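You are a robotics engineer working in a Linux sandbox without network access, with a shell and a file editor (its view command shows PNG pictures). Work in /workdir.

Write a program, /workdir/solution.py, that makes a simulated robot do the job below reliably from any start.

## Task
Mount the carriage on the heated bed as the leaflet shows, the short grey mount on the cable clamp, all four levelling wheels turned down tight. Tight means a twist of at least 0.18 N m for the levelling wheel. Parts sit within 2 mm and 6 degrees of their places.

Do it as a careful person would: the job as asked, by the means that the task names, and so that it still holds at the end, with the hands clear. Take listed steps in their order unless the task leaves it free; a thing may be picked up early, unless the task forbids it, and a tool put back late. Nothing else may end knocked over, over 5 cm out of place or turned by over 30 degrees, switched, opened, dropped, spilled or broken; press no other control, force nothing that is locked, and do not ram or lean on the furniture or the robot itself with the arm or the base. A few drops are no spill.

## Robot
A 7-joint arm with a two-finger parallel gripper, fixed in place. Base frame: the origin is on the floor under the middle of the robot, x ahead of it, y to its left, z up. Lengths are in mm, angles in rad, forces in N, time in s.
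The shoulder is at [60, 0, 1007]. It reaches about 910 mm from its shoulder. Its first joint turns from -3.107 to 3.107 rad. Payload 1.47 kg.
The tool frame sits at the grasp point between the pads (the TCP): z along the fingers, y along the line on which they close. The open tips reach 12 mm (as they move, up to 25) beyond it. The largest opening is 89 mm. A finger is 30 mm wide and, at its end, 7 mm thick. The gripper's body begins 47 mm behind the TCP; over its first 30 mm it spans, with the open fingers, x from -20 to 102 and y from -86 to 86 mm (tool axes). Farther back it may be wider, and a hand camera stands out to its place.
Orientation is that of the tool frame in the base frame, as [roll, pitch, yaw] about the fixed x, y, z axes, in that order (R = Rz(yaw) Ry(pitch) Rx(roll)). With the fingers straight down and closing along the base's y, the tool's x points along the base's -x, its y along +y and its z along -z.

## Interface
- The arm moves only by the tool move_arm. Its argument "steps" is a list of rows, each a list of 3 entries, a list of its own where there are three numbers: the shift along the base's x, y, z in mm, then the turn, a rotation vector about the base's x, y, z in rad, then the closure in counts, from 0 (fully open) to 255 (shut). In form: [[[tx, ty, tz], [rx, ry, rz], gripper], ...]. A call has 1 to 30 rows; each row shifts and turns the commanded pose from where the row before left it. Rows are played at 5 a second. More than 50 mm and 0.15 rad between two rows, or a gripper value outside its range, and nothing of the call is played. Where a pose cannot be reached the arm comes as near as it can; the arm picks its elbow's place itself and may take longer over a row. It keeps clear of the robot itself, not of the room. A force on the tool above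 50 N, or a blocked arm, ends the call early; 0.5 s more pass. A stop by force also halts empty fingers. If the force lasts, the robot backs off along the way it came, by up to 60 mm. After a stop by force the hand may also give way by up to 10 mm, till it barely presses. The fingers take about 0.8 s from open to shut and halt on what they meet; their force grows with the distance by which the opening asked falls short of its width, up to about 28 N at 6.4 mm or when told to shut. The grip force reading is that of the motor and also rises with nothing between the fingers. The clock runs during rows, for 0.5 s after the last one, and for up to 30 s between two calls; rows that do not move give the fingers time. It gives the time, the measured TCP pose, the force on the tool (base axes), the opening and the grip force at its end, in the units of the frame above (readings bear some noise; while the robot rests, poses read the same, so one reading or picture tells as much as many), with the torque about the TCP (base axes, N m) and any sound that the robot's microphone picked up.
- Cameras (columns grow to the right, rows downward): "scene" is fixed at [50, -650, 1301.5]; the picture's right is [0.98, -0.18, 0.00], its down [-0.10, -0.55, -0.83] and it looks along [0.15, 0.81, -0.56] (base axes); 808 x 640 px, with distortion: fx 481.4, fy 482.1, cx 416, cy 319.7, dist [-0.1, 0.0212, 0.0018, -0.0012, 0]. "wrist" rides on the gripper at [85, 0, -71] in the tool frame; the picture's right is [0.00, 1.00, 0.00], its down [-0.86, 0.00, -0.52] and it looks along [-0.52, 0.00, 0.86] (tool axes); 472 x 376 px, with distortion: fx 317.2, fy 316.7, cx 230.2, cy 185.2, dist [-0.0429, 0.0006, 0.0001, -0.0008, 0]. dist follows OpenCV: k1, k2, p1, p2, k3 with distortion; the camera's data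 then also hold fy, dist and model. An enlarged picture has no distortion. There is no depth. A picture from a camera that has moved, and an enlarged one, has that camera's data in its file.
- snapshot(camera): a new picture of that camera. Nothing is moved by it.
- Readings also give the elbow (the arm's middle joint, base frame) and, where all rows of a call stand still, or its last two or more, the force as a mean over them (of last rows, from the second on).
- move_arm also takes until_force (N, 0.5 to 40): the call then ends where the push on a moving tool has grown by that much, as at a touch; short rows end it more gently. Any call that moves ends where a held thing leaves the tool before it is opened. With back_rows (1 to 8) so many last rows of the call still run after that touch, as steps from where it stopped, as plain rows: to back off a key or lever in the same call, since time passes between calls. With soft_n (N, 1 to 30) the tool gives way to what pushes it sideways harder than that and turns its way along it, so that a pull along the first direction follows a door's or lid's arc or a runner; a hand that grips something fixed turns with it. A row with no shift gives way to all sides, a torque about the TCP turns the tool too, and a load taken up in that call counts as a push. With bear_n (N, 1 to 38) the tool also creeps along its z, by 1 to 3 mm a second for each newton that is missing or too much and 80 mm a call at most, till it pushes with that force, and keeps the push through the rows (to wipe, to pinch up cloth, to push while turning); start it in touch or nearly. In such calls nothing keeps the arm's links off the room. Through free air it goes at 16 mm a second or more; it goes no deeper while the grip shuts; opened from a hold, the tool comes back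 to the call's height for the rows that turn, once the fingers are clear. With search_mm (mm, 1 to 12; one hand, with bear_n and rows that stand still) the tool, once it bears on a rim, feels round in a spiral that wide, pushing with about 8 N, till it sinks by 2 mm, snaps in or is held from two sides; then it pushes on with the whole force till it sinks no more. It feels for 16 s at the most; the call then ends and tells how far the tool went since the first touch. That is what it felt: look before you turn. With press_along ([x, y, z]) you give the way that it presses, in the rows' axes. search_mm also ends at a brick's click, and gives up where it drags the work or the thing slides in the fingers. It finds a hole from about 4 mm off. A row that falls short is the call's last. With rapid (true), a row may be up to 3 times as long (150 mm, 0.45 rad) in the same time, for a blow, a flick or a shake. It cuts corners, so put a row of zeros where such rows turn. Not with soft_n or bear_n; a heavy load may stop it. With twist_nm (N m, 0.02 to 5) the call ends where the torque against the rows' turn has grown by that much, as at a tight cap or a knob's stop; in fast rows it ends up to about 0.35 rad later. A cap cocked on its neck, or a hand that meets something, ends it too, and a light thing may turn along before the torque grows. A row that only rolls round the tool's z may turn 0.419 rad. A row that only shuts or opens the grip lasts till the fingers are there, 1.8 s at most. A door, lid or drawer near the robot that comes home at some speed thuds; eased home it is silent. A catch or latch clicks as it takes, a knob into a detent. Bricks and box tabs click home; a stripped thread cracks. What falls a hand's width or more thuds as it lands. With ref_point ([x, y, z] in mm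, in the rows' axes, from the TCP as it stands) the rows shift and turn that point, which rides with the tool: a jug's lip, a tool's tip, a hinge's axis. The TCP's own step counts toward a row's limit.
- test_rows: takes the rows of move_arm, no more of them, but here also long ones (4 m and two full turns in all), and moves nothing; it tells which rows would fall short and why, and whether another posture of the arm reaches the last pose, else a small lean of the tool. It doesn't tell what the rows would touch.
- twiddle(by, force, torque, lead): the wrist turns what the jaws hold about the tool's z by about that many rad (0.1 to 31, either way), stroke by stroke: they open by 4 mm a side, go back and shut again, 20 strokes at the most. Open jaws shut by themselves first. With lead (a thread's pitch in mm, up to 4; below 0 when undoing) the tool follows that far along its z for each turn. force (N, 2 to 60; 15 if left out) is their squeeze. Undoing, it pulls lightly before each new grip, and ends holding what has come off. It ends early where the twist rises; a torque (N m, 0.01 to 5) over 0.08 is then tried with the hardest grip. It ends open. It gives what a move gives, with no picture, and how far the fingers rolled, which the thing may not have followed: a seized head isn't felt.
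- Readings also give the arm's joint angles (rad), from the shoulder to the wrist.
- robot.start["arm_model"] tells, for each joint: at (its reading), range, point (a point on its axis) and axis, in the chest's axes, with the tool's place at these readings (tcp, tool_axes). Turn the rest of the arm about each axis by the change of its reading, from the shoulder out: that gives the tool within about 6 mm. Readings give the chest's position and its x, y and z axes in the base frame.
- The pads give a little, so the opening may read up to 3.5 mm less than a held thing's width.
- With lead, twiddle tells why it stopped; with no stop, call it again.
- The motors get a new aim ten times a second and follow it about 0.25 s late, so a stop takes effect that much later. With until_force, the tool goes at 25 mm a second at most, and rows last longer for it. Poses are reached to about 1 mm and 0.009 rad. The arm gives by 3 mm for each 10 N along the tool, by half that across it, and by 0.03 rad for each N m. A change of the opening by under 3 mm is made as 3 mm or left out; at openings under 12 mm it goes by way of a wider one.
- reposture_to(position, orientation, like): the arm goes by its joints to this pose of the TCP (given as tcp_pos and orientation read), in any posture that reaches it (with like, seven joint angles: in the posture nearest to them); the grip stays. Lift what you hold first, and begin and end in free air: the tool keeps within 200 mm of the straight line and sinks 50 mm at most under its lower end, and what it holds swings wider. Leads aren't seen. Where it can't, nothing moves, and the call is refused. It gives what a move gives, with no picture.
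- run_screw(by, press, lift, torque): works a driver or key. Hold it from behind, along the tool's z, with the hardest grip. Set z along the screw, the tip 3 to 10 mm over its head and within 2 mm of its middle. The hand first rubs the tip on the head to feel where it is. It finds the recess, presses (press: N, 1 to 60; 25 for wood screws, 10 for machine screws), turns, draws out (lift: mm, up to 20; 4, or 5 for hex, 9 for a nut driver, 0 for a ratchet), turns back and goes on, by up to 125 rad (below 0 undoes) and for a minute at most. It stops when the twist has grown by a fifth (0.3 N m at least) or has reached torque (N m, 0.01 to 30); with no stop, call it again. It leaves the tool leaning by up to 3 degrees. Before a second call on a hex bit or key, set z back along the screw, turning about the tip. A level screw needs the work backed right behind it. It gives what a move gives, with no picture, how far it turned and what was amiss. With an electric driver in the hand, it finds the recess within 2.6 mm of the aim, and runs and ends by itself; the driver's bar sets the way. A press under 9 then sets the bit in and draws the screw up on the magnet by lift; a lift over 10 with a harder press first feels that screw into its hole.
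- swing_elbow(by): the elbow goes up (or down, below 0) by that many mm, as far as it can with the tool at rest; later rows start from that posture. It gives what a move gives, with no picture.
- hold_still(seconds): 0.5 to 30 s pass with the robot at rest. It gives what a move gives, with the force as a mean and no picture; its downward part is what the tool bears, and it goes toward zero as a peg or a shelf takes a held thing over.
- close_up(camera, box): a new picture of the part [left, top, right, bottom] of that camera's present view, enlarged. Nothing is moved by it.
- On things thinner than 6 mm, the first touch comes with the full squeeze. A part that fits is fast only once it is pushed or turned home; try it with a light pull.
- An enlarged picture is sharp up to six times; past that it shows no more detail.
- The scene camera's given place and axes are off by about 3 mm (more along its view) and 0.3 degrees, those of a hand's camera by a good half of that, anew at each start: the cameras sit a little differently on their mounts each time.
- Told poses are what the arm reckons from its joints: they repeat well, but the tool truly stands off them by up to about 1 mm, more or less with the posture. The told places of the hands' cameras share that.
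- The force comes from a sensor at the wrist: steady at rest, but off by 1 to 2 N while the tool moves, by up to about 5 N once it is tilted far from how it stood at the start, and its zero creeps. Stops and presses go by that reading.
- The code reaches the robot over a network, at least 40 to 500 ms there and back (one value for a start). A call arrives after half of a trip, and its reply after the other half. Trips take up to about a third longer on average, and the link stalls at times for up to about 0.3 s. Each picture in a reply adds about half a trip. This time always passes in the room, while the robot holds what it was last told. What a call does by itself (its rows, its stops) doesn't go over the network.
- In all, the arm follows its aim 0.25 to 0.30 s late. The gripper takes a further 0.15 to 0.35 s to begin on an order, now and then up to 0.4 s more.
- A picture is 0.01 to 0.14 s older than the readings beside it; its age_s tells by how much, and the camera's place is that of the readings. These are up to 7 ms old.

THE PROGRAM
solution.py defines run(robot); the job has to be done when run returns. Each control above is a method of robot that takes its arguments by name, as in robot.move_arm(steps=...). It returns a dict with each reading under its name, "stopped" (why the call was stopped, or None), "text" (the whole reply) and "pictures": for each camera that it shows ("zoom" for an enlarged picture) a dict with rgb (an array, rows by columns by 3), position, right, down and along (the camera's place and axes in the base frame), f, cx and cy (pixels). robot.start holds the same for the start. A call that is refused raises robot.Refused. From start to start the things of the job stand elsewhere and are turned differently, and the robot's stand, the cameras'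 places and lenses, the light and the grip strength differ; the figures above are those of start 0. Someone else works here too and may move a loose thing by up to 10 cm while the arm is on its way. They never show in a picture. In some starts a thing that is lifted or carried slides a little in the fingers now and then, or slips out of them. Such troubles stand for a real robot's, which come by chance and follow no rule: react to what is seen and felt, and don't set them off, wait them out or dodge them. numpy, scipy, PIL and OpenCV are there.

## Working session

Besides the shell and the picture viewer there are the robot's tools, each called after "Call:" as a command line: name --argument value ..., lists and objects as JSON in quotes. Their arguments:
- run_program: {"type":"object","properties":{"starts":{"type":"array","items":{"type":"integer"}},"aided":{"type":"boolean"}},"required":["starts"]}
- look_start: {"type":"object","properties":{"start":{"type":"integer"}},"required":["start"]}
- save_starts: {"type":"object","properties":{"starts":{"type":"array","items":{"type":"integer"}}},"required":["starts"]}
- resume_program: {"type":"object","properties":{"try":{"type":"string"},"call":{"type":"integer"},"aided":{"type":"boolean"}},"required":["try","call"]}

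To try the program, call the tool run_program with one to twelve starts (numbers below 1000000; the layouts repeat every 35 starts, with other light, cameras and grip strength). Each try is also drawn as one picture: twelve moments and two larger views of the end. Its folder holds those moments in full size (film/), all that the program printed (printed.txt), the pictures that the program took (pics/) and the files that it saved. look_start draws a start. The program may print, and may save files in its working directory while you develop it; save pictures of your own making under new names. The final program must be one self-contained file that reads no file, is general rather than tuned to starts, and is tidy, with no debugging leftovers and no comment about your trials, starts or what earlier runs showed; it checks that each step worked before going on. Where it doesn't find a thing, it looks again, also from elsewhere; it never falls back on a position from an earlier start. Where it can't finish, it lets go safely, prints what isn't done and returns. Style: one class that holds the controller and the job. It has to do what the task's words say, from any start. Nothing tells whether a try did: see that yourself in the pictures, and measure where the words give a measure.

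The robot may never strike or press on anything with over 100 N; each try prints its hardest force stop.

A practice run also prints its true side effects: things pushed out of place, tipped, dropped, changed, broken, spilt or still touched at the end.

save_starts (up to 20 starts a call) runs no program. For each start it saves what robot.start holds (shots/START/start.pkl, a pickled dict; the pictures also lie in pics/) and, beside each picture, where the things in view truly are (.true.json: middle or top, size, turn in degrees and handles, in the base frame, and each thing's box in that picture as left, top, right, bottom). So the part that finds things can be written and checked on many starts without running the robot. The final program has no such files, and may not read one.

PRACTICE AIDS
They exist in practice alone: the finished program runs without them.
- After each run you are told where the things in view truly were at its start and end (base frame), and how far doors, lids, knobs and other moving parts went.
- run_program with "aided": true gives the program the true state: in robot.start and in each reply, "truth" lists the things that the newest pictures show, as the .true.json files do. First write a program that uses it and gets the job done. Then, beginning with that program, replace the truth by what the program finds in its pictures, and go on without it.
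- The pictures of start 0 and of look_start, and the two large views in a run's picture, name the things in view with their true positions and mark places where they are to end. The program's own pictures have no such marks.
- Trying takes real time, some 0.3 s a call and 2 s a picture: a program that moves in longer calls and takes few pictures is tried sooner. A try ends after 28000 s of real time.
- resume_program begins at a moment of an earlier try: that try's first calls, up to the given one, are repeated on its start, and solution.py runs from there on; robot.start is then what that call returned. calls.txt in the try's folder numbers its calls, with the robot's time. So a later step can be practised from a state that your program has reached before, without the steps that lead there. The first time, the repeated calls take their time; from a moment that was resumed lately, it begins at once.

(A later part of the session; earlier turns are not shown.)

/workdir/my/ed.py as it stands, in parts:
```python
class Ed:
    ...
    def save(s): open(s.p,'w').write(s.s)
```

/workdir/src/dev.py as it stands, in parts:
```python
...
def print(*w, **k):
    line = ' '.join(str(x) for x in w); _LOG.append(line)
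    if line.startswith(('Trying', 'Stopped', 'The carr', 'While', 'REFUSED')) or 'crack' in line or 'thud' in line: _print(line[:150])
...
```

View /workdir/runs/038_start102/film.png

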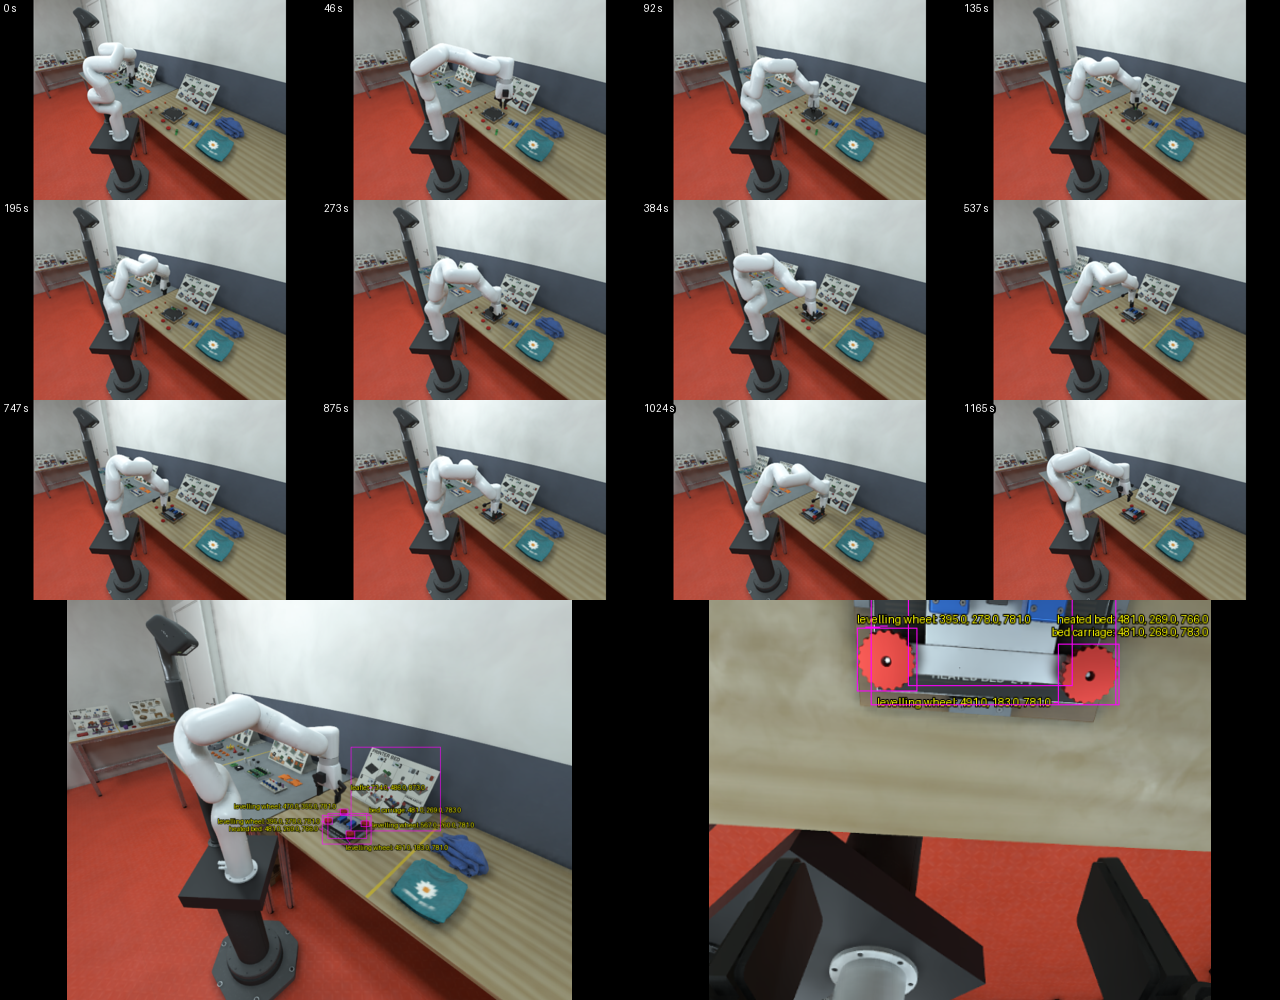

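```bash
cd /workdir; python3 - <<'P'
from PIL import Image
ims=[Image.open(f'runs/038_start102/pics/{n}_zoom.png').convert('RGB').resize((330,263)) for n in (389,394,411,415,416,419,437,438)]
o=Image.new('RGB',(1320,526))
for i,m in enumerate(ims): o.paste(m,((i%4)*330,(i//4)*263))
o.save('my/m102.png')
P
```

```text
(no output)
```

View /workdir/my/m102.png

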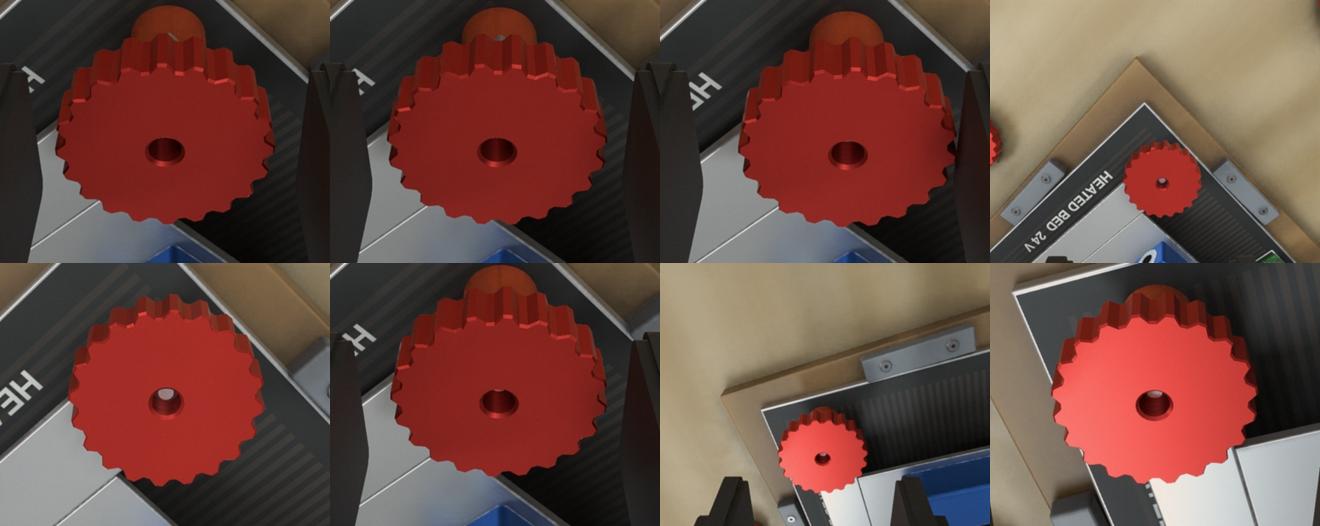

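```bash
cd /workdir; python3 - <<'P'
import numpy as np
E={72:((516,303,-45),(516,303),[(430,313),(602,293),(526,216),(507,389)]),
73:((587,233,-45),(586,233),[(596,147),(500,243),(577,319),(673,223)]),
74:((410,339,-45),(409,339),[(400,425),(496,329),(324,349),(420,253)]),
75:((587,374,-45),(587,375),[(597,288),(578,460),(674,364),(501,384)]),
76:((446,375,-45),(446,375),[(436,461),(455,289),(359,385),(532,365)]),
77:((481,340,-45),(481,340),[(394,349),(491,253),(567,330),(470,426)]),
78:((481,411,-45),(481,411),[(567,402),(395,421),(491,325),(471,497)]),
79:((516,304,-45),(516,303),[(429,313),(526,217),(602,294),(505,390)]),
80:((551,269,-45),(551,268),[(541,355),(464,279),(561,183),(637,259)]),
81:((623,269,-45),(622,269),[(536,278),(632,182),(709,259),(613,355)]),
82:((551,269,-45),(551,269),[(638,259),(561,182),(465,279),(542,355)]),
83:((530,199,-90),(530,200),[(583,131),(476,268),(475,132),(584,267)])}
S=np.array([[-68,54],[-68,-54],[68,-54],[68,54.]]);m=0
for k,(b,c,w) in E.items():
    a=np.radians(b[2]);R=np.array([[np.cos(a),-np.sin(a)],[np.sin(a),np.cos(a)]])
    n=S@R.T+b[:2]
    m=max(m,np.hypot(*np.subtract(c,b[:2])),*[np.linalg.norm(n-p,axis=1).min() for p in w])
print('largest offset on the bed',round(m,1))
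P
cmp solution.py runs/038_start107/solution.py && cmp solution.py runs/035_start72/solution.py && echo "file on disk is the tested one"; grep -c -E "self\.log|pickle|truth" solution.py; grep -c "^class " solution.py; cat runs/035*/printed.txt runs/038*/printed.txt | sort | uniq -c
```

```text
largest offset on the bed 1.4
file on disk is the tested one
0
1
     24 The carriage is mounted and all four wheels are tight.
      2 Trying again: the cable clamp is no longer where it was
      1 Trying again: the carriage is no longer where it was
      1 Trying again: the carriage slipped out of the fingers
      1 Trying again: the fingers missed the levelling wheel
      1 Trying again: the levelling wheel does not sit on its screw
      2 Trying again: the levelling wheel slipped out of the fingers
      2 Trying again: the tall mount is no longer where it was
```

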